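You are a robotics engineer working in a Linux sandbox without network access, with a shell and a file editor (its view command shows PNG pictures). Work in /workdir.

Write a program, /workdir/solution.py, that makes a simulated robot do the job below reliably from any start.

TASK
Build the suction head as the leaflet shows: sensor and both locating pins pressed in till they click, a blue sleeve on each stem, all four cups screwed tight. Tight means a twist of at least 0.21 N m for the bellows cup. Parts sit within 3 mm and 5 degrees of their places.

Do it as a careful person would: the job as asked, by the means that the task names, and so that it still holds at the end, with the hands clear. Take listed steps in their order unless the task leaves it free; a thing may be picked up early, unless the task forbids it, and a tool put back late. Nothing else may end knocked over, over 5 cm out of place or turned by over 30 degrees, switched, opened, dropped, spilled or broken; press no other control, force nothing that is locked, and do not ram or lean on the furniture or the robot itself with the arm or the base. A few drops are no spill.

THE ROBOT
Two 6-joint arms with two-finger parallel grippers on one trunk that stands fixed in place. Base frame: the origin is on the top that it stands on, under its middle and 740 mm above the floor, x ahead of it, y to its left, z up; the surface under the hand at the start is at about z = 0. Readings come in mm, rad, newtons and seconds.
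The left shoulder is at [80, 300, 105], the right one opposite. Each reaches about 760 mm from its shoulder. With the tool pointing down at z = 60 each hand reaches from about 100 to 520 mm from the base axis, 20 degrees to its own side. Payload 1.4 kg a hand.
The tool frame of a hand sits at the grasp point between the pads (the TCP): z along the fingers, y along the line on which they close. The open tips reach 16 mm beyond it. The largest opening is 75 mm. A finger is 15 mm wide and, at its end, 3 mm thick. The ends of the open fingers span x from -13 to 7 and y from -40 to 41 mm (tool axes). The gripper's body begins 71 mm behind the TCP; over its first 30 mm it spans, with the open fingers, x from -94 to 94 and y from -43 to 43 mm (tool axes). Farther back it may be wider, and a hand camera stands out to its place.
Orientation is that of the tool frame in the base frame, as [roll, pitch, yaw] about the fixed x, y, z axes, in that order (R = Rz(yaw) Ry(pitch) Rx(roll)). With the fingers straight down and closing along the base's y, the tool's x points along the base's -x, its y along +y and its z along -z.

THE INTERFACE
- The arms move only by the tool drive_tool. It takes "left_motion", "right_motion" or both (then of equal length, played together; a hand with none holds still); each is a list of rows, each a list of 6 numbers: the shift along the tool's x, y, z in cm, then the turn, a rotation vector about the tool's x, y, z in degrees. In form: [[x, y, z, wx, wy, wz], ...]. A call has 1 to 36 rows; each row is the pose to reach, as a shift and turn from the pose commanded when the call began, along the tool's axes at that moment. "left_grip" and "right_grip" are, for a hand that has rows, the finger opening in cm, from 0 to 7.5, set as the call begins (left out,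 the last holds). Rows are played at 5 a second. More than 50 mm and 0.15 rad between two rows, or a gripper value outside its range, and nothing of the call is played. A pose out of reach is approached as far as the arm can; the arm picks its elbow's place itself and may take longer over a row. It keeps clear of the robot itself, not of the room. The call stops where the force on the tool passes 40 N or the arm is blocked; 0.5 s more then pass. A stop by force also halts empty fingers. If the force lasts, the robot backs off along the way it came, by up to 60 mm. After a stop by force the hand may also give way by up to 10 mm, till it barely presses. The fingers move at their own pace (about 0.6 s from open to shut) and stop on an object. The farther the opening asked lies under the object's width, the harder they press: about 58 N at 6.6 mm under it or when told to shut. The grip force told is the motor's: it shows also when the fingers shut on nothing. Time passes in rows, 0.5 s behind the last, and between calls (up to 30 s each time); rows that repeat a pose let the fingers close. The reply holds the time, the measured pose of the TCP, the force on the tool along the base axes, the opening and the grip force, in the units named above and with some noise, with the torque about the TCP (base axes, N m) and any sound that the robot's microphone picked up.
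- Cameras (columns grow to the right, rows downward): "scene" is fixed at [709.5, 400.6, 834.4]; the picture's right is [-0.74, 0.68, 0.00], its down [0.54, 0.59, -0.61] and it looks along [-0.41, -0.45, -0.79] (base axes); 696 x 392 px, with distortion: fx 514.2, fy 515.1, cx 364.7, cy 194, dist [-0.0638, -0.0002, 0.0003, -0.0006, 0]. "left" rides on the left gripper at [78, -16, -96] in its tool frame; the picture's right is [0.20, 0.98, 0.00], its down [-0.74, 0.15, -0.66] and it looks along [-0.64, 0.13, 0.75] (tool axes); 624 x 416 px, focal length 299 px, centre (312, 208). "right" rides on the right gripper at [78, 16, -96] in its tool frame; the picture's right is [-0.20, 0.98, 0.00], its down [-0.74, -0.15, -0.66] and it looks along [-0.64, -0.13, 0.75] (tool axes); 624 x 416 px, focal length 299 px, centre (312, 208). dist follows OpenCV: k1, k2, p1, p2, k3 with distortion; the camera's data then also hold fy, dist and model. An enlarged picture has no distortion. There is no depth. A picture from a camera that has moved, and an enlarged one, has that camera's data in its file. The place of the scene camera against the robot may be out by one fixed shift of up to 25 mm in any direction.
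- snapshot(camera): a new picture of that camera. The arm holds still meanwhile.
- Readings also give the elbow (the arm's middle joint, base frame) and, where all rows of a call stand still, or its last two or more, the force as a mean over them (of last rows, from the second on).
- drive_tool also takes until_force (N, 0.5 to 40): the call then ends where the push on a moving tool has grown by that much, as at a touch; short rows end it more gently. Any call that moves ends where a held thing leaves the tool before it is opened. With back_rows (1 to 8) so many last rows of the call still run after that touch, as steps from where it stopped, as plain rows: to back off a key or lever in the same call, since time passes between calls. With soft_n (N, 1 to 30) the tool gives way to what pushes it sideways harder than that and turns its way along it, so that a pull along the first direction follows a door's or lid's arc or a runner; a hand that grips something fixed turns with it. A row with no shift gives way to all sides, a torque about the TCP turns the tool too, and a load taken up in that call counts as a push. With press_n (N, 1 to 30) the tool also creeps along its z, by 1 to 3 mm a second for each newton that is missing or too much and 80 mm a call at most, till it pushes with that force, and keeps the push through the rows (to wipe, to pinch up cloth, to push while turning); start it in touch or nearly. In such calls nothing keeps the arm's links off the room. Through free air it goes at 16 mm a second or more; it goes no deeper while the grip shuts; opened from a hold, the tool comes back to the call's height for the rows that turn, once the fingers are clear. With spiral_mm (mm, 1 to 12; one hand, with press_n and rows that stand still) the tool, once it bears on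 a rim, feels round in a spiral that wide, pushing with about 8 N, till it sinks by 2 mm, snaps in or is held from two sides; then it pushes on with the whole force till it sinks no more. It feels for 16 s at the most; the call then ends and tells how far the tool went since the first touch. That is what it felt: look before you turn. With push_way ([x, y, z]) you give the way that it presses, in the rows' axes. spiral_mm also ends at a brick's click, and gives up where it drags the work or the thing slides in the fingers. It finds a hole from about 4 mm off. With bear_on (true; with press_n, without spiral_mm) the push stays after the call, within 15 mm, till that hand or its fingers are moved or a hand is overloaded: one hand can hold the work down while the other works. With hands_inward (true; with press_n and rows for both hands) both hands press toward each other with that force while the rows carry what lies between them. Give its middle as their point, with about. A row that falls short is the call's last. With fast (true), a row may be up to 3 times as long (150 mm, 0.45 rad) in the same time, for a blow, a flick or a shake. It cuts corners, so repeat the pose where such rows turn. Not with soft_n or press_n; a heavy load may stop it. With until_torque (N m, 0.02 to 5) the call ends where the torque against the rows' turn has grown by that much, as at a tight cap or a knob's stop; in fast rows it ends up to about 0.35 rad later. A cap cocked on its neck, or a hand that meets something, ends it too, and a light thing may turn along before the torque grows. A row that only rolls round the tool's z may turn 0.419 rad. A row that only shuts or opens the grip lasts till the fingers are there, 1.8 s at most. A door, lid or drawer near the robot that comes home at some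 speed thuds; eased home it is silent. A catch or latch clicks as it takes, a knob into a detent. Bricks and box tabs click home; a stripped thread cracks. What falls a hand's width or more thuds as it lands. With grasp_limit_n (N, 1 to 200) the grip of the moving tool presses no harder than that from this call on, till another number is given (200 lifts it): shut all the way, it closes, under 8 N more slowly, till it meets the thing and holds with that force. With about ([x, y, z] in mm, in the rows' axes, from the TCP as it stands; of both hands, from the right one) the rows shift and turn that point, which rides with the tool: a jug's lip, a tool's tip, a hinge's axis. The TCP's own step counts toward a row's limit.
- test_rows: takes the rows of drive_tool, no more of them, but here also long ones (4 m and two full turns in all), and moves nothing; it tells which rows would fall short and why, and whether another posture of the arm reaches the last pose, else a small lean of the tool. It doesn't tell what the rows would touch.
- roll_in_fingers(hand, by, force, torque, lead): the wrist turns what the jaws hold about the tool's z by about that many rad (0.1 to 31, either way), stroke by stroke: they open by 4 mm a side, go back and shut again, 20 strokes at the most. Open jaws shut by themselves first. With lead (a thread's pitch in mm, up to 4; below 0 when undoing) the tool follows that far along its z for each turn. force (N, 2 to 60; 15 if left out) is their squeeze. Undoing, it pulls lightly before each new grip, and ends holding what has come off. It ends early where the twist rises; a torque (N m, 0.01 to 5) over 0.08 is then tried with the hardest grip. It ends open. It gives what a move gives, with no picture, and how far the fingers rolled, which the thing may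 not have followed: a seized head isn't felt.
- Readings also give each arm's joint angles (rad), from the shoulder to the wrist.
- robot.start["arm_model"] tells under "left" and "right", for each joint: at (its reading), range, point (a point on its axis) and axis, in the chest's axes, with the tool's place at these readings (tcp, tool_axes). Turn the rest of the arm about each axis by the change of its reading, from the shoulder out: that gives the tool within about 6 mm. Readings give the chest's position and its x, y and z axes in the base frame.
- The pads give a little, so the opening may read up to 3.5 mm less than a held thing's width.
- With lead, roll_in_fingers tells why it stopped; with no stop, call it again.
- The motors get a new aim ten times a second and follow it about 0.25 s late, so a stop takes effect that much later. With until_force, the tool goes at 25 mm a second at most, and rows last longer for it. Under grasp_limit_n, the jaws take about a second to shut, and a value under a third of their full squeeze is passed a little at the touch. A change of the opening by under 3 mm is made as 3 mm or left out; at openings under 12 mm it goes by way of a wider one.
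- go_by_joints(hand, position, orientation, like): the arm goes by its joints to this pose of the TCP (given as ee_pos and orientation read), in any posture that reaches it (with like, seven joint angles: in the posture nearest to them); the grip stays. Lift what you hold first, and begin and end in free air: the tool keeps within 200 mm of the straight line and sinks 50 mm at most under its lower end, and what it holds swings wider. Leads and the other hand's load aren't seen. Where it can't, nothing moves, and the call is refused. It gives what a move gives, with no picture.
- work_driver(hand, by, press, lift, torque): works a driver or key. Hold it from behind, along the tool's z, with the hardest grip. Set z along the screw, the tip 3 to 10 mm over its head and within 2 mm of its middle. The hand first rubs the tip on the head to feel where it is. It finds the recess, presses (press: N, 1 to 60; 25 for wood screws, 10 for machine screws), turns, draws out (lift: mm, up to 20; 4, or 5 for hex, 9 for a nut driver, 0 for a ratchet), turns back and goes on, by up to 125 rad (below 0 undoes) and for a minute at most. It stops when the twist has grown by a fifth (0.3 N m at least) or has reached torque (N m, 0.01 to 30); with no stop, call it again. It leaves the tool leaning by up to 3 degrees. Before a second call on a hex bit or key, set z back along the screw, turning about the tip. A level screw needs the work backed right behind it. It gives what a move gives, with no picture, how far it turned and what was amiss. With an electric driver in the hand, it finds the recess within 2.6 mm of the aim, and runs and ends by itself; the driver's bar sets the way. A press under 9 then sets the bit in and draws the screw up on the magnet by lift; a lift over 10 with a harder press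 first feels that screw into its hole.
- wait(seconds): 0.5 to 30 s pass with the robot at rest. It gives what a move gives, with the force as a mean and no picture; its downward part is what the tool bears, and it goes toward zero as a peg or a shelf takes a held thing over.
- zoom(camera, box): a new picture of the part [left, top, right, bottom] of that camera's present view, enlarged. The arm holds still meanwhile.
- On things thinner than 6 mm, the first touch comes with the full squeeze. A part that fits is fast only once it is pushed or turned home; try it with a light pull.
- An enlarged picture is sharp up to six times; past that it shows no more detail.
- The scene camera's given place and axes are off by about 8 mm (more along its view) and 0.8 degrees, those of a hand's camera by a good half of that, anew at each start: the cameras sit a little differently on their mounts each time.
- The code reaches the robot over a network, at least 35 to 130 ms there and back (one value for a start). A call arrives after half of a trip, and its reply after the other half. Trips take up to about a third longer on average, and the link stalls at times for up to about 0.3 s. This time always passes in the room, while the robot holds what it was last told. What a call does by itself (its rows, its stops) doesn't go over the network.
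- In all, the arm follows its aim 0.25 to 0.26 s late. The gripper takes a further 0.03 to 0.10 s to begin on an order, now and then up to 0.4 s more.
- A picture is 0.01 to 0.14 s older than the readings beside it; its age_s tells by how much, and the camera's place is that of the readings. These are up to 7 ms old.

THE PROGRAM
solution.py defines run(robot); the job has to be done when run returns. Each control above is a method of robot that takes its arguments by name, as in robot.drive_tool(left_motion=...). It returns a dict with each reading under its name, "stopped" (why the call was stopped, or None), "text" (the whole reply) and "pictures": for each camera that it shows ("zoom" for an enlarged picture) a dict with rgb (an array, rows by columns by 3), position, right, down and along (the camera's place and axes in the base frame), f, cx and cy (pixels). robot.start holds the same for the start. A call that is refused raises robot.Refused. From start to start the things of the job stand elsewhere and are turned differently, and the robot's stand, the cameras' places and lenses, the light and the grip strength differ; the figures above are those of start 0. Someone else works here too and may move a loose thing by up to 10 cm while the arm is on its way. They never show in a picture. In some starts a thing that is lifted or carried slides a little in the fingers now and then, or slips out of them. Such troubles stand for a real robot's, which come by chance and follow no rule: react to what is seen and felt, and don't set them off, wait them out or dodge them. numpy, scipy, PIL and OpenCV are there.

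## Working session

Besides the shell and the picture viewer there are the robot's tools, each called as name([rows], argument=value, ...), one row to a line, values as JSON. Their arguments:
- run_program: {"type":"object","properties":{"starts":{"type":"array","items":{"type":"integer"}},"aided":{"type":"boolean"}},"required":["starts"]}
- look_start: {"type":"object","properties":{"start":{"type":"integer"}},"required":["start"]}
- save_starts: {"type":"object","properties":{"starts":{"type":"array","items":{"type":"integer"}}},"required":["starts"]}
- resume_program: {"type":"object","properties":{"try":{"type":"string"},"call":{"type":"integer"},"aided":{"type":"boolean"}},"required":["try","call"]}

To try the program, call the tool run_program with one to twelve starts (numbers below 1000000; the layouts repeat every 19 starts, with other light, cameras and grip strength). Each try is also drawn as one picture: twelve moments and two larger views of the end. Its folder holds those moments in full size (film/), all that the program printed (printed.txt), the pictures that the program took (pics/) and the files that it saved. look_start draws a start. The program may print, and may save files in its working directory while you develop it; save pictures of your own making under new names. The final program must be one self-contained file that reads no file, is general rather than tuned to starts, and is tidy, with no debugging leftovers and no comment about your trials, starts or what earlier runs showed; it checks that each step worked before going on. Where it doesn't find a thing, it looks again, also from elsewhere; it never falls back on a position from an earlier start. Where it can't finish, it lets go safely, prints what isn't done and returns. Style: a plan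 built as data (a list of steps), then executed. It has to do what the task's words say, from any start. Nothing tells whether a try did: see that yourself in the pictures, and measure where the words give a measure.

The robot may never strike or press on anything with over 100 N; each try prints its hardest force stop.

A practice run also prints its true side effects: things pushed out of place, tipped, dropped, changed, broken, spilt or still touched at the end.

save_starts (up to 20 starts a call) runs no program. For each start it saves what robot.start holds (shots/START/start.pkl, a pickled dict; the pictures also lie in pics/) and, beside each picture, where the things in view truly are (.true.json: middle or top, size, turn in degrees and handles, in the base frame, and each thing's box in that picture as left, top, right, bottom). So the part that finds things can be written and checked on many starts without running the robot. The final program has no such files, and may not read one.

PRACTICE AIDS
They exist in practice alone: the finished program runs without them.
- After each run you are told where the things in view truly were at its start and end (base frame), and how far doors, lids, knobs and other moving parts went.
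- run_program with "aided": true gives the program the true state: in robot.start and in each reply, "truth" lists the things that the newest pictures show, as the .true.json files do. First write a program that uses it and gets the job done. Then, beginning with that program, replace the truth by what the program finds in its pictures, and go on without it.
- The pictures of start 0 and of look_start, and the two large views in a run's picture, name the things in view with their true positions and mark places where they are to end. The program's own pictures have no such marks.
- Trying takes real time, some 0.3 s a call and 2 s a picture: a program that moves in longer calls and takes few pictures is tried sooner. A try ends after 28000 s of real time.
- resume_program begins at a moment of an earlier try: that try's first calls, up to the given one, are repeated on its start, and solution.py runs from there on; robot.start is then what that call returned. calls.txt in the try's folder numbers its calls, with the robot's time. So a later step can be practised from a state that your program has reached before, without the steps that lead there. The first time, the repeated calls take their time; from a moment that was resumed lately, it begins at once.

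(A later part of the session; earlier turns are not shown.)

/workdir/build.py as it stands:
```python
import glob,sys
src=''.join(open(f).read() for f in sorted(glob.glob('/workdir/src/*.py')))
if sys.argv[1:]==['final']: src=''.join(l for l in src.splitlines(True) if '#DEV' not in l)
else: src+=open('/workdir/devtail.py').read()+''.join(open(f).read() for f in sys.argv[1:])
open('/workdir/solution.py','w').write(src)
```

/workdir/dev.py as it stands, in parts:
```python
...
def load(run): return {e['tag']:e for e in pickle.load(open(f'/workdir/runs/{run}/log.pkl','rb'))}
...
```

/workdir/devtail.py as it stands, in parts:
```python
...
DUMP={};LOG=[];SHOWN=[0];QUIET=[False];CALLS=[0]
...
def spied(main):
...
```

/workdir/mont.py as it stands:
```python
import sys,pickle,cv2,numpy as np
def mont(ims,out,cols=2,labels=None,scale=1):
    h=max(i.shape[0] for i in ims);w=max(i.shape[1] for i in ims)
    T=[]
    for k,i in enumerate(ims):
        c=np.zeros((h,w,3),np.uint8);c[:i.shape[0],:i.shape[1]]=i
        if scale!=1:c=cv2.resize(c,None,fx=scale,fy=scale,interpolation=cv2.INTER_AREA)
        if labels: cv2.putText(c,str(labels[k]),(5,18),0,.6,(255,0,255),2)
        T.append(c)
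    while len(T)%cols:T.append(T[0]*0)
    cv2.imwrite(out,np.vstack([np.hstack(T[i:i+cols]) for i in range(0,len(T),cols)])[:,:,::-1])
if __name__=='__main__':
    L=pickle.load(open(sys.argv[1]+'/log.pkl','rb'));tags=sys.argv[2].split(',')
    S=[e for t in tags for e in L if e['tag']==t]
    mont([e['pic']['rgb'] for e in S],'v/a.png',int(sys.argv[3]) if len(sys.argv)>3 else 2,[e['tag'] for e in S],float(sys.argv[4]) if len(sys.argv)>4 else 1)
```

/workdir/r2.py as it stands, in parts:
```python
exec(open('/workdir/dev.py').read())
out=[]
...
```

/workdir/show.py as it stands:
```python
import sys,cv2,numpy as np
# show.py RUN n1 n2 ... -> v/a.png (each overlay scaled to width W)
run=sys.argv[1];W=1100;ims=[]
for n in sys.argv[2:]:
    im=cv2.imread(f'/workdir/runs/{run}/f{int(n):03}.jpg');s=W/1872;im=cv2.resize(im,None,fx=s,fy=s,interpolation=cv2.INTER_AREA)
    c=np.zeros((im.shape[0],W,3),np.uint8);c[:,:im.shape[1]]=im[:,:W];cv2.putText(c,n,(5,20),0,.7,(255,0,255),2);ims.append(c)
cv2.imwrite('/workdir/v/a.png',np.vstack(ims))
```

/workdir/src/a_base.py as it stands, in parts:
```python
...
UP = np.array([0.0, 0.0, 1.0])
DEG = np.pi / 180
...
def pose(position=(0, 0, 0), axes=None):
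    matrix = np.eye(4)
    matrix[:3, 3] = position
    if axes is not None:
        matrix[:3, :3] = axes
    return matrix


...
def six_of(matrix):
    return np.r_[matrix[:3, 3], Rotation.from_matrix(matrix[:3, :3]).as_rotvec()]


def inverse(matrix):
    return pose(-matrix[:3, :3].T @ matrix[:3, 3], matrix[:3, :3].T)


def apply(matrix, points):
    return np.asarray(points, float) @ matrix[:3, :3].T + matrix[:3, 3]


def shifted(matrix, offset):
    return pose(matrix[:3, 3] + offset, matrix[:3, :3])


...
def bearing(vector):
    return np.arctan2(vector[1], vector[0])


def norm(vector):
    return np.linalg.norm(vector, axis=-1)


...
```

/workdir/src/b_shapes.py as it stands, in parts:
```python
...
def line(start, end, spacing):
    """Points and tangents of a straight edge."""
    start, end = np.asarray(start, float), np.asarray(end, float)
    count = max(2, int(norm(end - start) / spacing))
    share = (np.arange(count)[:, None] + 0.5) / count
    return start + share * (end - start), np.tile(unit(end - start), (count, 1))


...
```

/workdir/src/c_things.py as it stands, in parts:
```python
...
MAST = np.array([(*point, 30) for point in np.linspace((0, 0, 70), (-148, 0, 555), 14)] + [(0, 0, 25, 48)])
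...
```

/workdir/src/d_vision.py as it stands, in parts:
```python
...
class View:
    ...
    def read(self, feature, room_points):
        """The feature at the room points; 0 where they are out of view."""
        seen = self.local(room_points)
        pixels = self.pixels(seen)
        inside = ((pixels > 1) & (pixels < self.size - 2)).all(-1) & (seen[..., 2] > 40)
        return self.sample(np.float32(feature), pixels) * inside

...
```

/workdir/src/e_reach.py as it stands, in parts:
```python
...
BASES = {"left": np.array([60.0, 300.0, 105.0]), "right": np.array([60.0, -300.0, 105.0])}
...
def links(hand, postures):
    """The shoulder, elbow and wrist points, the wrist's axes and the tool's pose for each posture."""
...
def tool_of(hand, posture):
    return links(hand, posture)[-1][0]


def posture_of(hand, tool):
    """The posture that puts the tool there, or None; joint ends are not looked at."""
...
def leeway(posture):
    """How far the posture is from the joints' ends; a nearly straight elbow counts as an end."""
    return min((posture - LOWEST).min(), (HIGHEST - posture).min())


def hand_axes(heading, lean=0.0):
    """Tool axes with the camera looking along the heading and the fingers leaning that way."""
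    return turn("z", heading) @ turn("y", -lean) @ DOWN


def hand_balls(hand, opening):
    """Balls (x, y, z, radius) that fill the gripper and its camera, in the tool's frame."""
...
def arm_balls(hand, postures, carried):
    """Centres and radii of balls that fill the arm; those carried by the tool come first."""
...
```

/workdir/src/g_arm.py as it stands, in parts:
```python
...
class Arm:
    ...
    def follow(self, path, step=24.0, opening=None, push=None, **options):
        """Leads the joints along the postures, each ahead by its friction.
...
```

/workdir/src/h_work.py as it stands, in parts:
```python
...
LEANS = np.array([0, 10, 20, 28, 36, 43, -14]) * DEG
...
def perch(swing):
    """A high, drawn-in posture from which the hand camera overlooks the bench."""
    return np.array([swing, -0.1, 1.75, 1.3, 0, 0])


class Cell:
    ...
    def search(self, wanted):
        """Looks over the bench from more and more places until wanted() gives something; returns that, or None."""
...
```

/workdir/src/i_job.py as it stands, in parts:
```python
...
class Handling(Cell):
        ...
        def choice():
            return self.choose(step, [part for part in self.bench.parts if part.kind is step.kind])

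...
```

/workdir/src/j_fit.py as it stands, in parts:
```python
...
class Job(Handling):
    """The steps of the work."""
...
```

```bash
cd /workdir && cat > e5.py <<'E'
import re
def main(robot):
    job=Job(robot);rng=np.random.default_rng(1);out=[]
    for arm in job.arms:
        sg=1 if arm.hand=='right' else -1
        arm.follow([perch(0.5*sg)],opening=45)
        def test(qs):
            back=inverse(tool_of(arm.hand,arm.aim))
            rows=[six_of(back@tool_of(arm.hand,q))/np.repeat([10,DEG],3) for q in qs]
            return robot.test_rows(**{arm.hand+'_motion':np.round(rows,4).tolist()})
        n=0
        while n<300:
            p=np.array([rng.uniform(-20,160),-sg*rng.uniform(-200,200),rng.uniform(15,130)])
            T=pose(p,hand_axes(bearing(p-BASES[arm.hand])+rng.uniform(-2,2),rng.choice(LEANS)))
            q=posture_of(arm.hand,T)
            if q is None or leeway(q)<0.05: continue
            c,r=arm_balls(arm.hand,q,hand_balls(arm.hand,45))
            if (c[0,:,2]-r).min()<0: continue
            # swing sweep: where does my model touch the mast
            sw=np.arange(0.6,2.0,0.01)*sg;Q=np.tile(q,(len(sw),1));Q[:,0]=sw
            c,r=arm_balls(arm.hand,Q,hand_balls(arm.hand,45))
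            gap=(norm(c[:,:,None]-MAST[:,:3])-r[:,None]-MAST[:,3]).min((1,2))
            if gap[0]<90 or gap.min()>60: continue
            a=np.argmax(gap<90);b=np.argmax(gap<-15) if gap.min()<-15 else gap.argmin()
            path=np.linspace(Q[a],Q[b],34);q0=q.copy();q0[0]=0.5*sg
            try:o=test([q0]+list(path))
            except robot.Refused as e: out.append((arm.hand,path,'REF '+str(e)));n+=1;continue
            out.append((arm.hand,path,o['text']));n+=1
        arm.follow([perch(0)])
    DUMP['probe']=out
run=spied(main)
E
python build.py e5.py
```

```text
(no output)
```

run_program(starts=[2])

```text
start 2: the program ran to its end; ended at 75 s after 604 calls; force stops 0; side effects: none; picture: runs/016_start2/film.png
truly, at the start (base frame, mm): spacer sleeve middle [222.0, -119.0, 11.0], turned -46.0 degrees; spacer sleeve middle [286.0, -8.0, 11.0], turned -46.0 degrees; spacer sleeve middle [368.0, -359.0, 11.0], turned -51.0 degrees; spacer sleeve middle [434.0, -344.0, 11.0], turned -47.0 degrees; bellows cup middle [200.0, 16.0, 19.0], turned -150.0 degrees; bellows cup middle [415.0, -467.0, 19.0], turned -100.0 degrees; bellows cup middle [570.0, -404.0, 19.0], turned -159.0 degrees; locating pin middle [490.0, -239.0, 37.0], turned -133.0 degrees; locating pin middle [570.0, -313.0, 37.0], turned -133.0 degrees; part sensor middle [530.0, -276.0, 36.0], turned -133.0 degrees; leaflet middle [490.0, 12.0, 133.0], turned -49.0 degrees
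truly, at the end (base frame, mm): spacer sleeve middle [222.0, -119.0, 11.0], turned -46.0 degrees; spacer sleeve middle [286.0, -8.0, 11.0], turned -46.0 degrees; spacer sleeve middle [368.0, -359.0, 11.0], turned -51.0 degrees; spacer sleeve middle [434.0, -344.0, 11.0], turned -47.0 degrees; bellows cup middle [65.0, -66.0, 19.0], turned -127.0 degrees; bellows cup middle [200.0, 16.0, 19.0], turned -150.0 degrees; bellows cup middle [415.0, -467.0, 19.0], turned -100.0 degrees; bellows cup middle [570.0, -404.0, 19.0], turned -159.0 degrees; locating pin middle [490.0, -239.0, 37.0], turned -133.0 degrees; locating pin middle [570.0, -313.0, 37.0], turned -133.0 degrees; part sensor middle [530.0, -276.0, 36.0], turned -133.0 degrees; pin holder middle [530.0, -276.0, 10.0], turned -43.0 degrees; leaflet middle [490.0, 12.0, 133.0], turned -49.0 degrees
cpu 12 calls 604
```

```bash
cd /workdir && cat > q3.py <<'E'
exec(open('/workdir/dev.py').read())
import re,collections
out=pickle.load(open('runs/016_start2/dump.pkl','rb'))['probe']
print(collections.Counter(re.sub(r'[\d.]+','N',re.sub(r'row (\d+, )*\d+','row',t))[:150] for _,_,t in out).most_common(12))
B=[];F=[]
for h,path,t in out:
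    m=re.search(r'\(row (\d+): the arm would meet the robot.s body; short by ([\d.]+)',t)
    if 'every row' in t: F.append((h,path[-1]))
    if m and int(m[1])>2:
        k=int(m[1])-2;B.append((h,path[k],path[k-1],float(m[2])))
pickle.dump((B,F),open('v/bound.pkl','wb'))
print(len(B),len(F))
res=[]
for h,q,q0,s in B:
    hb=hand_balls(h,45);c,r=arm_balls(h,q,hb)
    g=norm(c[0][:,None]-MAST[:,:3])-r[:,None]-MAST[:,3];i,j=np.unravel_index(g.argmin(),g.shape)
    res.append((g.min(),j,i-len(hb),*(hb[i,:3] if i<len(hb) else (0,0,0)),s,c[0][i][2]))
res=np.array(res)
print(np.percentile(res[:,0],[0,5,25,50,75,95,100]))
for key in sorted(set(map(tuple,res[:,[2,3,5]].round()))):
    m=(res[:,[2,3,5]].round()==key).all(1)
    if m.sum()>3: print(np.array(key),m.sum(),np.percentile(res[m,0],[0,50,100]),'z',res[m,7].mean().round(),'short',np.median(res[m,6]))
E
python q3.py
```

```text
[('every row is in reach', 259), ("left hand would fall short: row (row: the arm would meet the robot's body; short by N mm and N rad; another posture of the arm reaches the last pose)", 108), ("right hand would fall short: row (row: the arm would meet the robot's body; short by N mm and N rad; another posture of the arm reaches the last pose)", 104), ("left hand would fall short: row (row: the arm would meet the robot's body; short by N mm and N rad; no clear posture reaches the last pose from here; ", 33), ("right hand would fall short: row (row: the arm would meet the robot's body; short by N mm and N rad; no clear posture reaches the last pose from here;", 33), ('right hand would fall short: row (row: the arm would meet the other arm; short by N mm and N rad; another posture of the arm reaches the last pose)', 25), ("left hand would fall short: row (row: the arm would meet the robot's body; short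 by N mm and N rad; no clear posture reaches the last pose from here)", 19), ("right hand would fall short: row (row: the arm would meet the robot's body; short by N mm and N rad; no clear posture reaches the last pose from here)", 12), ('right hand would fall short: row (row: the arm would meet the other arm; short by N mm and N rad; no clear posture reaches the last pose from here; it', 4), ('right hand would fall short: row (row: the arm would meet the other arm; short by N mm and N rad; no clear posture reaches the last pose from here)', 2), ('right hand would fall short: row (row: joint N at its end (N is at the shoulder); short by N mm and N rad; another posture of the arm reaches the last', 1)]
264 259
[-17.6  -14.01   6.91  51.07  67.47  83.03  87.22]
[-87.   6.  14.] 4 [1.52 6.19 8.22] z 32.0 short 6.5
[-86.   6.  14.] 4 [4.94 5.59 6.16] z 34.0 short 5.0
[  -1.   85. -104.] 71 [-17.6   -9.73  76.81] z 147.0 short 5.0
[3. 0. 0.] 50 [47.22 73.04 87.22] z 274.0 short 6.0
[4. 0. 0.] 114 [-14.3   55.65  85.67] z 290.0 short 5.5
[5. 0. 0.] 11 [-14.29  -7.29  26.9 ] z 287.0 short 6.0
```

```bash
cd /workdir && cat > q4.py <<'E'
exec(open('/workdir/dev.py').read())
B,F=pickle.load(open('v/bound.pkl','rb'))
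im=np.full((700,1400,3),255,np.uint8)
def px(a,b,o): return (int(o+350+a*1.2),int(680-b*1.2))
rows=[]
for h,q,q0,s in B:
    sh,el,kn,wr,wa,T=[v[0] for v in links(h,q)]
    P=np.linspace(el,kn,100);d=norm(P[:,:2]);k=d.argmin()
    rows.append((d[k],P[k,2],k,P[k,0],P[k,1],norm(wr[:2]),wr[2],norm(T[:2,3]),T[2,3]))
    cv2.line(im,px(el[0],el[1]+280,0),px(kn[0],kn[1]+280,0),(200,0,0) if h=='left' else (0,0,200),1)
    cv2.circle(im,px(d[k],P[k,2],500),2,(0,0,255),-1)
for h,q in F:
    sh,el,kn,wr,wa,T=[v[0] for v in links(h,q)]
    P=np.linspace(el,kn,100);d=norm(P[:,:2]);k=d.argmin()
    cv2.circle(im,px(d[k],P[k,2],500),2,(0,160,0),-1)
for z in range(0,550,50): cv2.line(im,px(0,z,500),px(300,z,500),(200,200,200),1);cv2.putText(im,str(z),px(-40,z,500),0,.5,0)
for x in range(0,300,50): cv2.line(im,px(x,0,500),px(x,550,500),(200,200,200),1);cv2.putText(im,str(x),px(x,0,500),0,.5,0)
cv2.circle(im,px(0,280,0),4,(0,0,0),-1)
cv2.imwrite('v/a.png',im)
E
python q4.py
```

```text
(no output)
```

View /workdir/v/a.png

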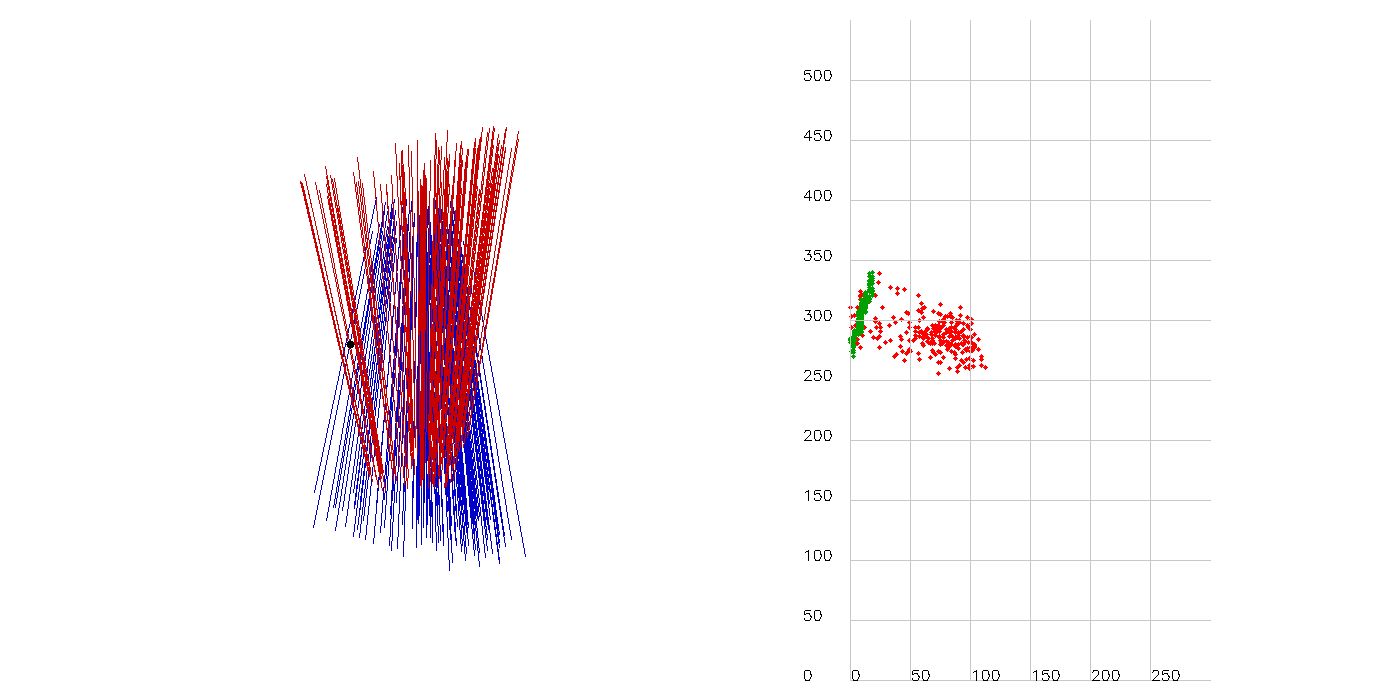

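```bash
cd /workdir && cat > q4.py <<'E'
exec(open('/workdir/dev.py').read())
B,F=pickle.load(open('v/bound.pkl','rb'))
im=np.full((700,1400,3),255,np.uint8)
def px(a,b,o): return (int(o+250+a*1.2),int(350-b*1.2))
for x in range(-150,250,50):
    for o in (0,450,900):
        cv2.line(im,px(x,-280,o),px(x,280,o),(220,220,220),1);cv2.putText(im,str(x),px(x,-285,o),0,.4,0)
for y in range(-250,300,50):
    cv2.line(im,px(-150,y,0),px(200,y,900),(220,220,220),1);cv2.putText(im,str(y),px(-200,y,0),0,.4,0)
for L,col in (([(b[0],b[1]) for b in B],(0,0,255)),(F,(0,160,0))):
  for h,q in L:
    T=tool_of(h,q);p=T[:3,3];sg=1 if h=='right' else -1
    cv2.circle(im,px(p[0],sg*p[1],0),2,col,-1)
    cv2.circle(im,px(p[0],p[2],450),2,col,-1)
    c=apply(T,(85,17*sg,-104));cv2.circle(im,px(c[0],sg*c[1],900),2,col,-1)
cv2.imwrite('v/a.png',im)
E
python q4.py
```

```text
(no output)
```

View /workdir/v/a.png

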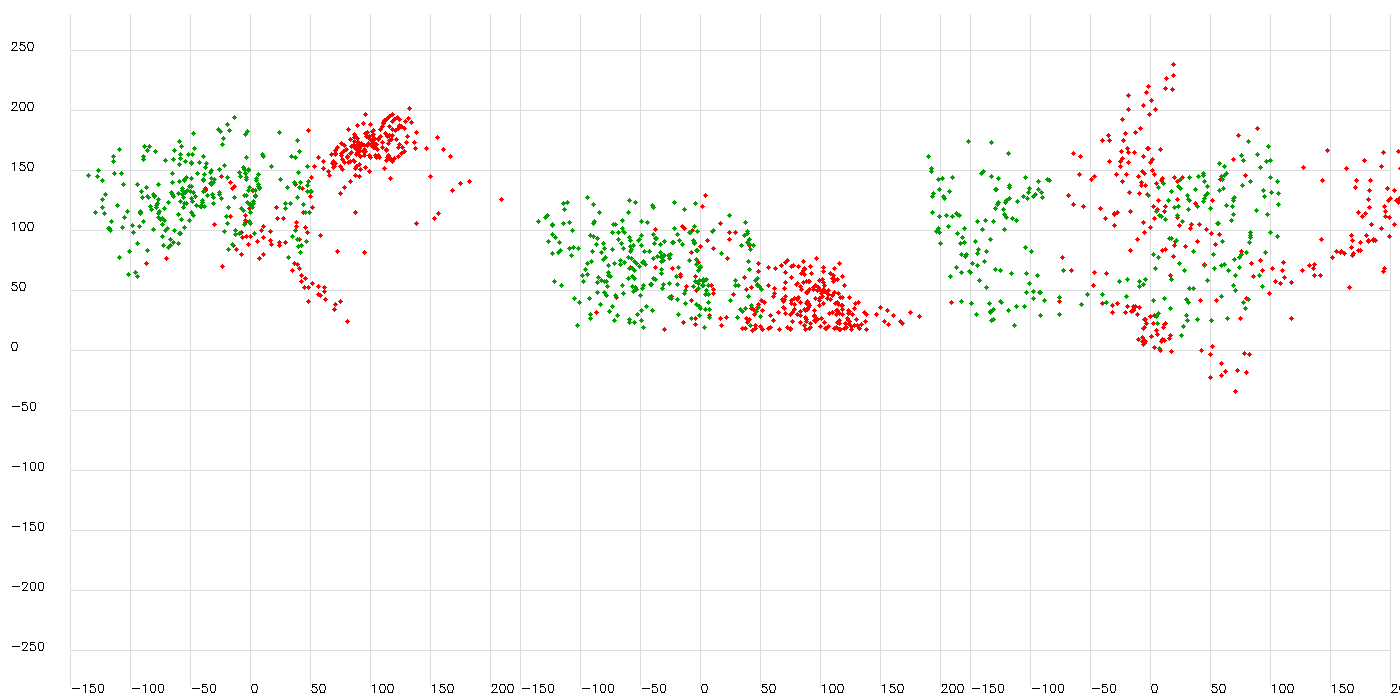

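```bash
cd /workdir && cat > e5.py <<'E'
import re
def main(robot):
    job=Job(robot);rng=np.random.default_rng(1);out=[]
    for arm in job.arms: arm.follow([perch(0)])
    for arm in job.arms:
      sg=1 if arm.hand=='right' else -1
      for opening in (40,75):
        arm.follow([perch(0.5*sg)],opening=opening)
        def test(qs):
            back=inverse(tool_of(arm.hand,arm.aim))
            rows=[six_of(back@tool_of(arm.hand,q))/np.repeat([10,DEG],3) for q in qs]
            return robot.test_rows(**{arm.hand+'_motion':np.round(rows,4).tolist()})
        n=0
        while n<(450 if opening==40 else 120):
            if n%3: a=rng.uniform(-1.9,1.9);r=rng.uniform(55,135);p=np.array([r*np.cos(a),r*np.sin(a),20])
            else: p=np.array([rng.uniform(20,230),rng.choice([-1,1])*rng.uniform(110,300),20])
            T=pose(p,hand_axes(bearing(p-BASES[arm.hand])+rng.uniform(-2,2),rng.choice(LEANS)))
            path=[posture_of(arm.hand,shifted(T,UP*h)) for h in np.linspace(99,0,34)]
            if any(q is None or leeway(q)<0.05 for q in path): continue
            q0=path[0].copy();q0[0]=0.5*sg
            try:o=test([q0]+list(path))['text']
            except robot.Refused as e: o='REF '+str(e)
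            out.append((arm.hand,np.array(path),o,opening));n+=1
      arm.follow([perch(0)])
    DUMP['probe']=out
run=spied(main)
E
python build.py e5.py
```

```text
(no output)
```

run_program(starts=[1])

```text
start 1: the program ran to its end; ended at 80 s after 1148 calls; force stops 0; side effects: none; picture: runs/017_start1/film.png
truly, at the start (base frame, mm): spacer sleeve middle [245.0, -185.0, 11.0], turned -81.0 degrees; spacer sleeve middle [172.0, -136.0, 11.0], turned -111.0 degrees; spacer sleeve middle [320.0, -530.0, 11.0], turned -102.0 degrees; spacer sleeve middle [255.0, -426.0, 11.0], turned -53.0 degrees; bellows cup middle [366.0, -139.0, 19.0], turned 153.0 degrees; bellows cup middle [379.0, 14.0, 19.0], turned 179.0 degrees; bellows cup middle [177.0, -436.0, 19.0], turned -159.0 degrees; bellows cup middle [211.0, -547.0, 19.0], turned 164.0 degrees; locating pin middle [418.0, -363.0, 37.0], turned 162.0 degrees; locating pin middle [384.0, -468.0, 37.0], turned 162.0 degrees; part sensor middle [401.0, -416.0, 36.0], turned 162.0 degrees; pin holder middle [401.0, -416.0, 10.0], turned -108.0 degrees
truly, at the end (base frame, mm): spacer sleeve middle [245.0, -185.0, 11.0], turned -81.0 degrees; spacer sleeve middle [172.0, -136.0, 11.0], turned -111.0 degrees; spacer sleeve middle [320.0, -530.0, 11.0], turned -102.0 degrees; spacer sleeve middle [255.0, -426.0, 11.0], turned -53.0 degrees; bellows cup middle [366.0, -139.0, 19.0], turned 153.0 degrees; bellows cup middle [379.0, 14.0, 19.0], turned 179.0 degrees; bellows cup middle [177.0, -436.0, 19.0], turned -159.0 degrees; bellows cup middle [211.0, -547.0, 19.0], turned 164.0 degrees; locating pin middle [418.0, -363.0, 37.0], turned 162.0 degrees; locating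 pin middle [384.0, -468.0, 37.0], turned 162.0 degrees; part sensor middle [401.0, -416.0, 36.0], turned 162.0 degrees; pin holder middle [401.0, -416.0, 10.0], turned -108.0 degrees; leaflet middle [582.0, -183.0, 133.0], turned -94.0 degrees
cpu 9 calls 1148
```

```bash
cd /workdir && cat > q4.py <<'E'
exec(open('/workdir/dev.py').read())
import re
out=pickle.load(open('runs/017_start1/dump.pkl','rb'))['probe']
D=[]
for h,path,t,op in out:
    m=re.search(r'\(row (\d+): the arm would meet the robot.s body',t)
    if 'every row' in t: D.append((h,op,path,99))
    elif m: D.append((h,op,path,int(m[1])-2))
pickle.dump(D,open('v/body.pkl','wb'));print(len(out),len(D))
im=np.full((800,1400,3),255,np.uint8)
def px(a,b,o): return (int(o+150+a*1.3),int(400-b*1.3))
for o in (0,700):
  for x in range(-100,300,50): cv2.line(im,px(x,-300,o),px(x,300,o),(220,220,220),1);cv2.putText(im,str(x),px(x,-300,o),0,.4,0)
for y in range(-300,350,50):
    cv2.line(im,px(-100,y,0),px(250,y,700),(220,220,220),1);cv2.putText(im,str(y),px(-115,y,0),0,.4,0)
for h,op,path,k in D:
    T=tool_of(h,path[-1]);p=T[:3,3];sg=1 if h=='right' else -1
    col=(0,160,0) if k==99 else (0,0,0) if k<1 else (int(255*k/34),0,255)
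    cv2.circle(im,px(p[0],sg*p[1],0 if op==40 else 700),3,col,-1)
cv2.imwrite('v/a.png',im)
E
python q4.py
```

```text
1140 1100
```

View /workdir/v/a.png

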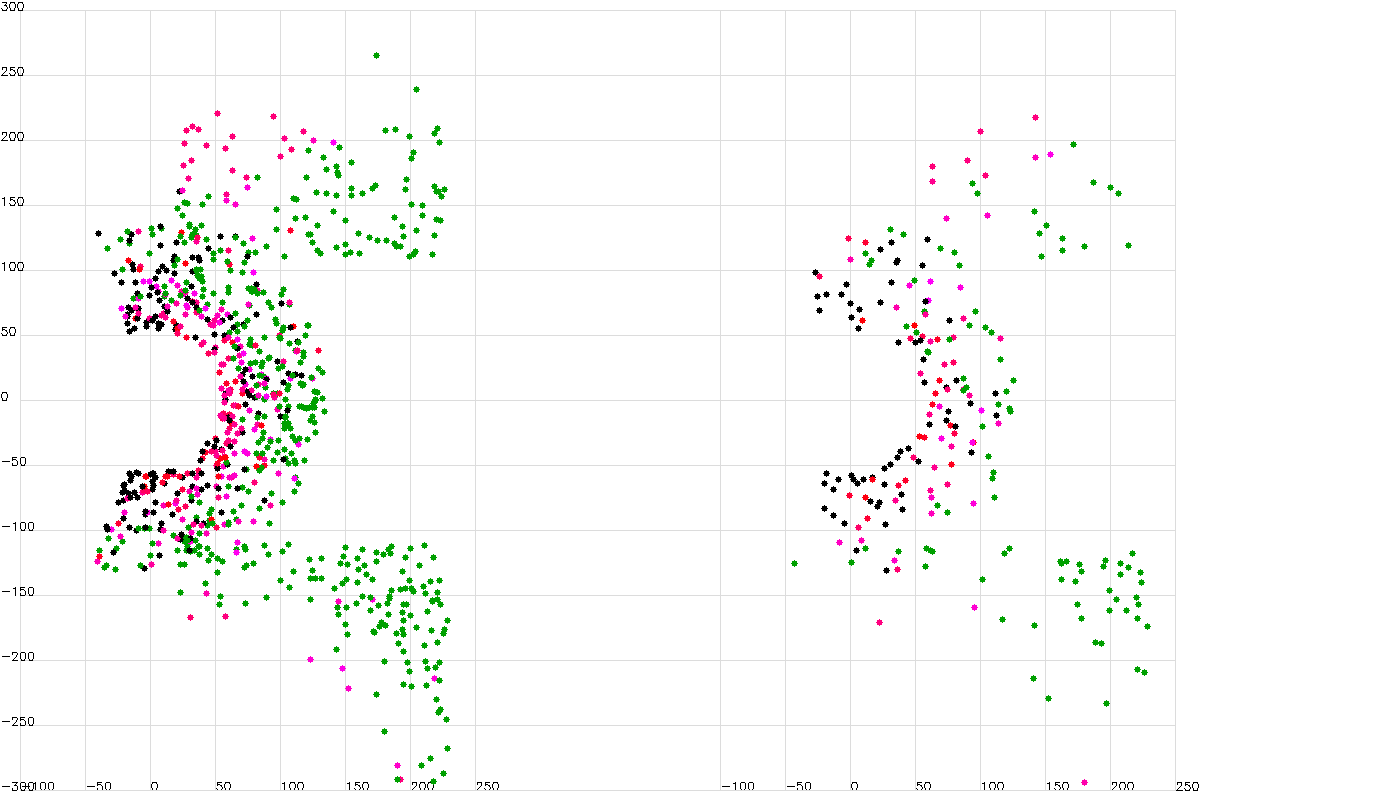

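```bash
cd /workdir && cat > q5.py <<'E'
exec(open('/workdir/dev.py').read())
from scipy.optimize import minimize
D=pickle.load(open('v/body.pkl','rb'));B,F=pickle.load(open('v/bound.pkl','rb'))
S=[] # (hand,opening,q,label) label 1 free, -1 blocked
for h,op,path,k in D:
    if k==99: S.append((h,op,path[-1],1))
    elif k<1: S.append((h,op,path[0],-1)) if k==0 else None
    else: S+= [(h,op,path[k],-1),(h,op,path[max(k-3,0)],1)]
for h,q,q0,s in B: S+=[(h,45,q,-1)]
for h,q in F: S.append((h,45,q,1))
def build(fingers=None):
    C=[];R=[];
    for h,op,q,l in S:
        hb=hand_balls(h,op);c,r=arm_balls(h,q,hb);C.append(c[0,:-6]);R.append(r[:-6])
    return np.array(C),np.array(R)
C,R=build();L=np.array([s[3] for s in S]);print(C.shape)
def box(P,lo,hi):
    d=np.maximum(lo-P,P-hi);return norm(np.maximum(d,0))+np.minimum(d.max(-1),0)
def parts(x):
    A=C.copy();A[...,1]=abs(A[...,1])
    g1=box(A,np.array([x[0],x[2],-50]),np.array([x[1],420,x[3]]))
    a,b=np.hypot(C[...,0],C[...,1])-x[4],C[...,2]-x[5];g2=np.where((a>0)&(b>0),np.hypot(a,b),np.maximum(a,b))
    p0=np.array([x[6],0,100]);p1=np.array([x[7],0,400]);u=(p1-p0)/norm(p1-p0);t=np.clip((C-p0)@u,-60,500);g3=norm(C-p0-t[...,None]*u)-x[8]
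    return np.stack([(g-R).min(1) for g in (g1,g2,g3)],1),[(g-R).argmin(1) for g in (g1,g2,g3)]
def cost(x):
    g=parts(x)[0].min(1);return np.log1p(np.maximum(-L*g+1,0)**2/9).mean()
x=np.array([15,105,190,75,55,60,-9,-100,40.])
r=minimize(cost,x,method='Powell',options=dict(maxiter=4,xtol=.3));x=r.x;print(x,r.fun)
G,I=parts(x);g=G.min(1)
for j in range(3):
    m=(G.argmin(1)==j)
    print(j,'blocked gap pct',np.percentile(g[m&(L<0)],[50,75,90,97,100]),(m&(L<0)).sum(),'free',np.percentile(g[m&(L>0)],[0,3,10,25,50]))
hb=hand_balls('right',40)
for k in np.flatnonzero((L<0)&(g>8))[:25]:
    j=G[k].argmin();i=I[j][k];print(S[k][0],S[k][1],j,round(g[k]),tool_of(S[k][0],S[k][2])[:3,3].round(),C[k,i].round(),hb[i] if i<len(hb) else i-len(hb))
E
python q5.py
```

```text
(1949, 97, 3)
[  46.69  111.34  184.15   55.05   50.73   52.99  -34.9  -147.47   44.22] 0.3261487171293036
0 blocked gap pct [-9.16 -3.51 -0.29 19.53 65.36] 239 free [-15.35  -4.71   2.71  10.62  29.57]
1 blocked gap pct [-0.65  1.71  4.46  6.75 10.12] 105 free [-9.26 -2.48 -0.24  2.22  7.89]
2 blocked gap pct [-9.25 -0.41  4.7   8.85 21.12] 473 free [-28.98 -16.96  -8.94  -1.21   2.28]
left 40 1 10 [64.  4. 80.] [46. -8. 65.] [  5.5 -21.5  14.5   1.5]
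left 40 2 10 [-28. 117. 119.] [-10.  29. 285.] 1
left 40 2 17 [ 59. -13. 101.] [ 35. -11.  90.] [ -4.  -21.5  14.5   1.5]
left 40 2 12 [53. 75. 71.] [ 32.  13. 113.] [-44.75 -32.5  -54.    12.5 ]
left 40 0 46 [171. 153.  32.] [105. 233. 120.] [  85.   17. -104.   19.]
left 40 2 9 [ 52.  59. 110.] [ 11.  -0. 164.] [-64.38 -32.5  -54.    12.5 ]
left 40 1 9 [83. 19. 56.] [61.  7. 59.] [  3.75 -23.25  -7.     3.25]
left 40 2 10 [61. -5. 89.] [ 22.  11. 136.] [ -5.5 -32.5 -54.   12.5]
left 40 0 48 [219. 214.  32.] [129. 265. 120.] [  85.   17. -104.   19.]
left 40 2 15 [62. -8. 86.] [38. -9. 77.] [ -4.  -21.5  14.5   1.5]
left 40 2 15 [61. 11. 89.] [37.  9. 78.] [ -4.  -21.5  14.5   1.5]
left 40 0 20 [ 31. 167.  74.] [ 53. 164.  59.] [ 5.5 21.5 14.5  1.5]
left 40 2 12 [51. 30. 92.] [31. 20. 77.] [  5.5 -21.5  14.5   1.5]
left 40 2 13 [39. 97. 65.] [ 37.  15. 102.] [-64.38 -32.5  -54.    12.5 ]
left 40 2 8 [-24.  95.  98.] [ -1.  21. 260.] 1
left 40 2 21 [ 43. 149.  50.] [ 6. 66. 90.] [-86.  -29.5 -40.    9.5]
left 40 2 9 [22. 85. 89.] [ -7.  33. 267.] 1
left 40 2 8 [ 27. -83.  56.] [ 18. -42. 103.] [ -5.5 -32.5 -54.   12.5]
left 75 2 10 [ 66.  -5. 104.] [ 27. -12.  90.] [  5.5 -21.5  14.5   1.5]
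left 75 2 8 [ 47. -47.  83.] [ 34. -10.  68.] [ 5.5 21.5 14.5  1.5]
left 75 2 14 [ 23. 171.  68.] [-21.  75. 234.] 1
right 40 0 61 [ 190. -281.   38.] [ 174. -265.   25.] [ 5.5 21.5 14.5  1.5]
right 40 0 19 [ 153. -222.   38.] [ 132. -212.   25.] [ 5.5 21.5 14.5  1.5]
right 40 0 65 [ 193. -292.   68.] [ 179. -274.   60.] [ 5. 22.  8.  2.]
right 40 2 13 [ 43. -40. 104.] [ 23. -29.  90.] [-4.  21.5 14.5  1.5]
```

View /workdir/runs/014_start0/film.png

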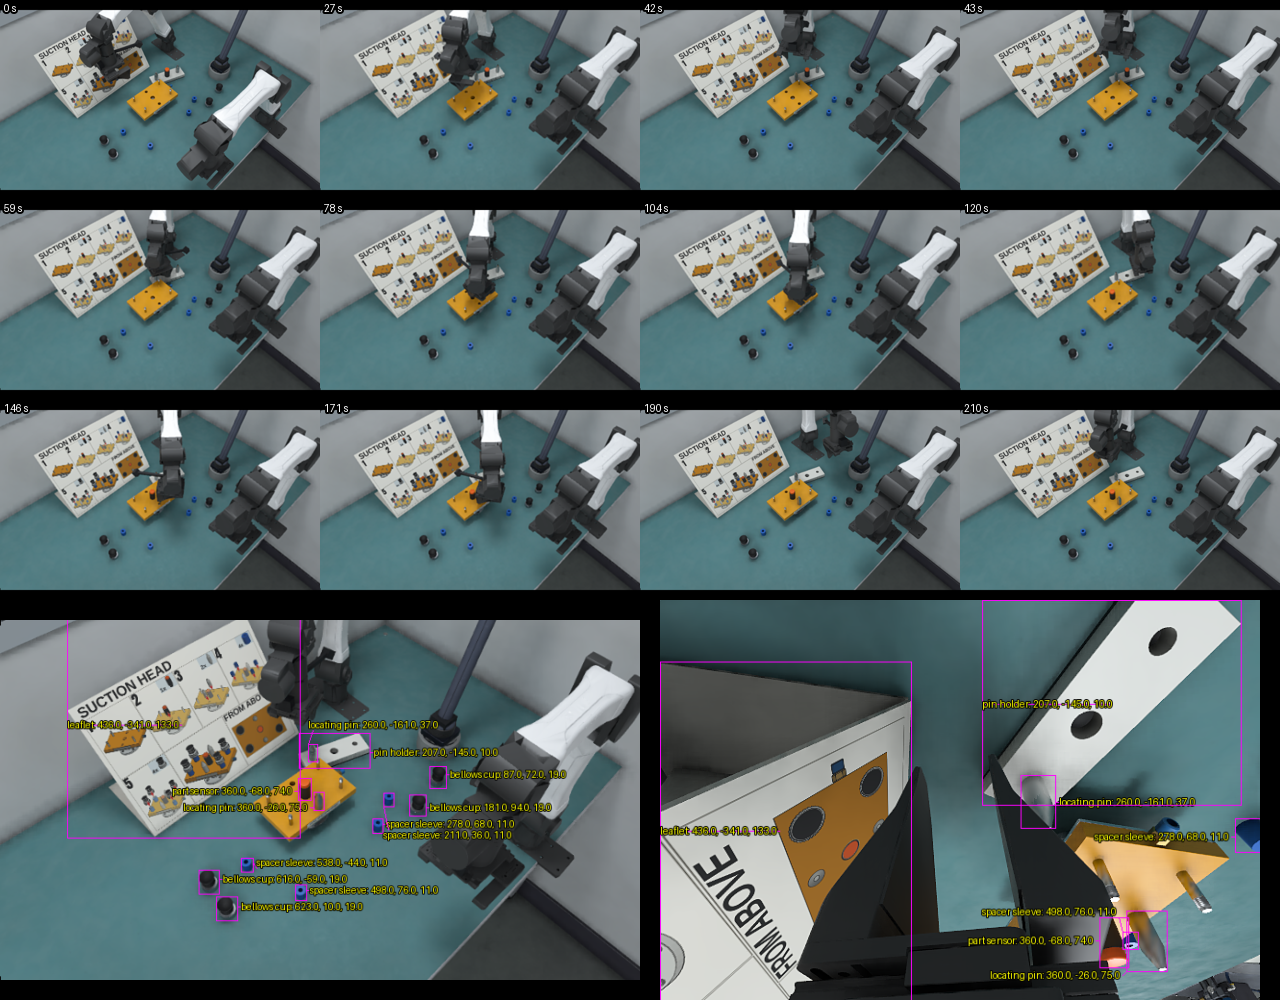

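```bash
cd /workdir && grep -n -i 'grip\|SETBACK\|closed\|pin ' runs/014_start5/log.txt | cut -c1-220 | tail -22
```

```text
118:[170]   grip [-0.09 -0.08 -0.62] [-0.1   0.09] 0.47 77 | [-6.74  0.21 -0.31] [-0.24  8.13] 0.49 #64
121:[174]   grip [ 0.17 -0.05 -0.65] [-0.    0.03] 0.41 67 | [-6.02  0.14 -0.39] [-0.19  8.65] 0.49 #66
122:[174] SETBACK locating pin (0, 42) the locating pin is not made out in the fingers
123:[178]   grip [ 0.17 -0.06 -0.71] [-0.01  0.04] 0.77 129 | [ 0.55 -0.1  -0.89] [0.03 0.76] 0.76 #67
126:[182]   grip [-0.15  0.2  -0.57] [ 0.26 -0.1 ] 0.39 65 | [-2.92  0.31 -0.62] [0.43 3.9 ] 0.43 #69
127:[182] SETBACK locating pin (0, 42) the locating pin is not made out in the fingers
128:[186]   grip [ 0.09 -0.04 -0.68] [-0.02  0.03] 0.75 126 | [ 0.52 -0.09 -0.89] [0.08 1.18] 0.74 #70
131:[190]   grip [ 0.5  -0.06 -0.68] [ 0.02 -0.06] 0.51 86 | [ 1.04 -0.1  -0.85] [0.11 0.59] 0.50 #72
134:[194]   grip [-0.12 -0.04 -0.59] [0.01 0.05] 0.40 68 | [-6.27  0.22 -0.35] [-0.13  7.57] 0.43 #74
135:[194] SETBACK locating pin (0, 42) the locating pin is not made out in the fingers
136:[198]   grip [ 0.27 -0.06 -0.78] [-0.02  0.02] 0.74 125 | [ 0.63 -0.1  -0.92] [0.08 1.1 ] 0.74 #75
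139:[202]   grip [-0.32  0.03 -0.62] [0.01 0.11] 0.50 82 | [ 4.73 -0.27 -1.12] [ 0.34 -1.93] 0.55 #77
142:[206]   grip [-0.48  0.03 -0.57] [0.07 0.09] 0.38 61 | [-7.86  0.46 -0.13] [0.01 7.53] 0.47 #79
143:[206] SETBACK locating pin (0, 42) the locating pin is not made out in the fingers
144:[210]   grip [ 0.11 -0.04 -0.69] [0.02 0.01] 0.79 132 | [ 0.57 -0.09 -0.91] [0.12 1.19] 0.77 #80
147:[214]   grip [ 0.72 -0.12 -0.7 ] [-0.01 -0.06] 0.45 76 | [-5.56  0.2  -0.44] [-0.04  7.68] 0.51 #82
150:[218]   grip [-0.65  0.03 -0.57] [0.01 0.12] 0.38 62 | [-0.24 -0.14 -0.88] [-0.01  2.73] 0.39 #84
151:[218] SETBACK locating pin (0, 42) the locating pin is not made out in the fingers
152:[222]   grip [ 0.08 -0.05 -0.71] [0.04 0.04] 0.74 125 | [ 0.47 -0.08 -0.92] [0.19 1.51] 0.74 #85
155:[226]   grip [-0.42  0.   -0.57] [0.04 0.05] 0.41 67 | [-5.59  0.11 -0.46] [-0.11  7.98] 0.47 #87
156:[226] SETBACK locating pin (0, 42) the locating pin is not made out in the fingers
158:[230]   grip [ 0.08 -0.08 -0.67] [-0.03  0.07] 0.80 135 | [ 0.32 -0.11 -0.79] [0.04 0.92] 0.77 #88
```

```bash
cd /workdir && python show.py 014_start5 67 69
```

```text
(no output)
```

View /workdir/v/a.png

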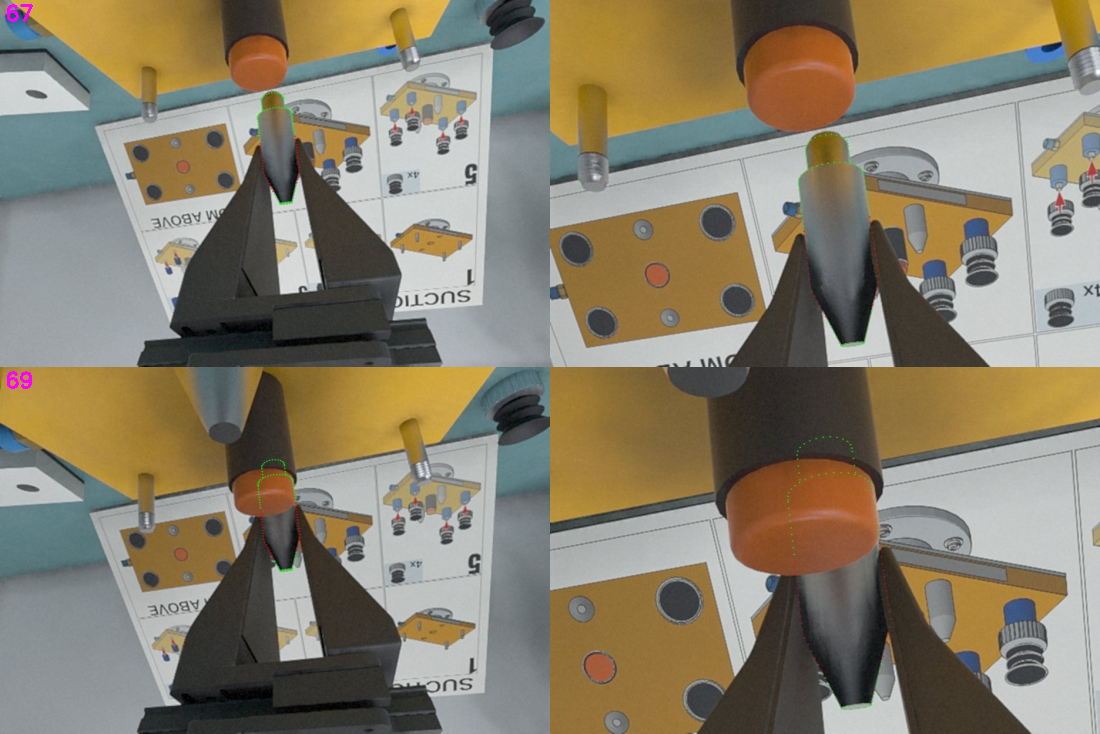

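```bash
cd /workdir && cat t3.py; cat maps.py | head -30; cat t2.py | head -50
```

```text
from dev import *
from maps import things
import time,types
Step=lambda k,s:types.SimpleNamespace(kind=k,seat=s)
PLAN=[Step(SENSORS,(0,0)),Step(PINS,(0,-42)),Step(PINS,(0,42))]+[Step(k,s) for k in(SLEEVES,CUPS) for s in STEM_PLACES]
for s in [int(a) for a in sys.argv[1:]] or range(19):
    d=pickle.load(open(f'shots/{s}/start.pkl','rb'));J=Job(types.SimpleNamespace(start=d));B=J.bench
    v=J.scene_view(d['pictures']['scene']);B.find_plate(v,Colours(v));T={(t['name'],tuple(np.round(np.array(t['centre'])/8))):t for t in things(s)+things(s+19)}.values();B.doubt=0
    for t in T:
        k={'spacer sleeve':SLEEVES,'bellows cup':CUPS}.get(t['name'])
        if k and all(norm(p.place[:2,3]-t['centre'][:2])>15 for p in B.parts):B.parts.append(Part(k,flat_pose(*t['centre'][:2]),1))
    pins=[np.array(t['centre']) for t in T if t['name']=='locating pin'];sen=[np.array(t['centre']) for t in T if t['name']=='part sensor'][0]
    B.set_holder(flat_pose(*sen[:2],bearing(pins[0]-sen),20),1)
    v=J.scene_view(d['pictures']['scene']);c=Colours(v);B.block_plate(v);e=[t for t in T if t['name']=='leaflet']
    if e: sh=np.r_[np.array(e[0]['centre'][:2])-B.leaflet[:2,3],0];B.leaflet=shifted(B.leaflet,sh);B.plate=shifted(B.plate,sh*.8)
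    for a in J.arms:a.read=J.homes[a]
    main=min(J.arms,key=lambda a:norm(B.plate[:3,3]-BASES[a.hand]));main.sightings=[1];o=[];t0=time.time()
    for st in PLAN:
        g,direct=J.choose(st)
        if g is None:o.append('NONE')
        else:
            c,h,sp=J.best_heading(g.arm,st,g.grip if direct else grip_for(st.kind,0)) if direct else J.best_heading(main,st,grip_for(st.kind,0))
            o.append(f"{g.arm.hand[0]}{np.arcsin(-g.grip[0,2])/DEG:.0f}{'' if direct else '*'}:{g.cost:.0f}/{c:.0f}"+(f'({sp/DEG:.0f})' if sp else ''));B.parts.remove(g.part)
        B.built.append((st.kind,st.seat))
    print(s,' '.join(o),f'{time.time()-t0:.0f}s')
import pickle,json,numpy as np,cv2
def things(s):
    out={}
    for c in ('scene','left','right'):
        for x in json.load(open(f'shots/{s}/pics/000_{c}.true.json'))['things']:
            out[(x['name'],tuple(x['centre']))]=x
    return list(out.values())
def back(p,uv,z):
    K=np.array([[p['f'],0,p['cx']],[0,p.get('fy',p['f']),p['cy']],[0,0,1]])
    n=cv2.undistortPoints(np.array(uv,float).reshape(-1,1,2),K,np.array(p.get('dist',np.zeros(5)),float)).reshape(-1,2)
    d=n[:,:1]*p['right']+n[:,1:]*p['down']+p['along']
    return p['position']+d*((z-p['position'][2])/d[:,2:])
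if __name__=='__main__':
  ims=[]
  for s in range(19):
    d=pickle.load(open(f'shots/{s}/start.pkl','rb'))
    im=np.full((400,400,3),255,np.uint8)
    sc=0.3
    P=lambda x,y:(int(200-y*sc),int(330-x*sc))
    for sy in (300,-300):
        cv2.circle(im,P(60,sy),12,(0,0,0),-1); cv2.circle(im,P(60,sy),int(500*sc),(200,200,200),1)
    cv2.circle(im,P(0,0),10,(90,90,90),-1)
    for x in things(s):
        c=x['centre'];n=x['name']
        if n in('leaflet','pin holder'):
            a=np.radians(x['yaw']);R=np.array([[np.cos(a),-np.sin(a)],[np.sin(a),np.cos(a)]])
            pts=[P(*(c[:2]+R@np.array([i*x['size'][0]/2,j*x['size'][1]/2]))) for i,j in((1,1),(1,-1),(-1,-1),(-1,1))]
            cv2.polylines(im,[np.array(pts)],True,(0,128,0),1)
        else:
            col={'spacer sleeve':(255,0,0),'bellows cup':(0,0,0),'locating pin':(128,128,128),'part sensor':(0,100,255)}[n]
from dev import *
from maps import things
import time
def paint_balls(view,balls,grow):
    for c,r in zip(view.local(balls[:,:3]),balls[:,3]):
        if c[2]>r: cv2.circle(view.blocked,tuple(np.clip(view.pixels(c),-9999,9999).astype(int).tolist()),int(view.f*(r+grow)/c[2]),1,-1)
ims=[]
S=[int(a) for a in sys.argv[1:]] or range(38)
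for s in S:
    d=pickle.load(open(f'shots/{s}/start.pkl','rb'));v=View(d['pictures']['scene']);t0=time.time();c=Colours(v)
    for h in BASES:
        C,R=arm_balls(h,posture_of(h,tp(d,h)),hand_balls(h,75));v.block_balls(np.c_[C[0],R],6)
        v.block(patch(38,102,0,70)+BASES[h]*[1,1,0],2)
    v.block_balls(MAST,4)
    P,ps=best_placing(v,c.plate_marks(),(300,0),450,9,np.arange(0,180,6)*DEG)
    v.block(apply(P@pose((0,0,58)),np.vstack([PLATE.hull(),PLATE.corners-UP*40])),3)
    Lf,ls=best_placing(v,c.leaflet_marks(),P[:2,3],450,12,[a for a in np.arange(0,360,6)*DEG if (P-v.camera)[:3,3]@turn('z',a)[:,1]>-100])
    v.block(apply(Lf,LEAFLET_CORNERS),2)
    H,hs=best_placing(v,c.holder_marks(),P[:2,3],420,6,np.arange(0,180,7.5)*DEG)
    v.block(apply(H@pose((0,0,20)),np.vstack([HOLDER.hull(),patch(66,10,46,20)])),2)
    if P[:3,1]@(Lf-P)[:3,3]<0:P=P@flat_pose(0,0,np.pi)
    v.block(apply(P,[(x,y,z) for x in(90,118) for y in(-8,8) for z in(42,58)]),2)
    T=things(s)+things((s+19)%38);out=[];found=[]
    for kind,nm in((SLEEVES,'spacer sleeve'),(CUPS,'bellows cup')):
        F=[(p[:2],w) for p,w in peaks(v,c.part_marks(kind),P[:2,3],520,.4)]
        tr=np.array([t['centre'][:2] for t in T if t['name']==nm])
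        out.append(' '.join(f"{w:.2f}{'' if norm(tr-p).min()<38 else '!'}" for p,w in F));found+=[(kind,p) for p,w in F]
    def err(n,M,per):
        t=[t for t in T if t['name']==n]
        return '-' if not t else f"{np.round(M[:2,3]-t[0]['centre'][:2])}{(bearing(M[:,0])/DEG-t[0]['yaw']+per/2)%per-per/2:.0f}"
    print(s,f"L {err('leaflet',Lf,360)} {ls:.2f}" if ls<.45 else '',out[1])
    im=(v.rgb*(1-.35*v.blocked[...,None])).astype(np.uint8)
    for pts in(apply(P@pose((0,0,58)),PLATE.corners),apply(H@pose((0,0,20)),HOLDER.corners),apply(Lf,LEAFLET_CORNERS[[0,1,4,3]])):cv2.polylines(im,[v.pixels(v.local(pts)).astype(np.int32)],True,(0,255,0))
    for k,p in found:cv2.circle(im,tuple(v.pixels(v.local(np.r_[p,15])).astype(int).tolist()),12,(255,255,0) if k is CUPS else(255,0,0))
    ims.append(im)
K=[0,5,12,14,18,19,21,24,30] if len(S)>12 else range(len(S));mont([ims[k] for k in K],'v/a.png',3,[S[k] for k in K])
```

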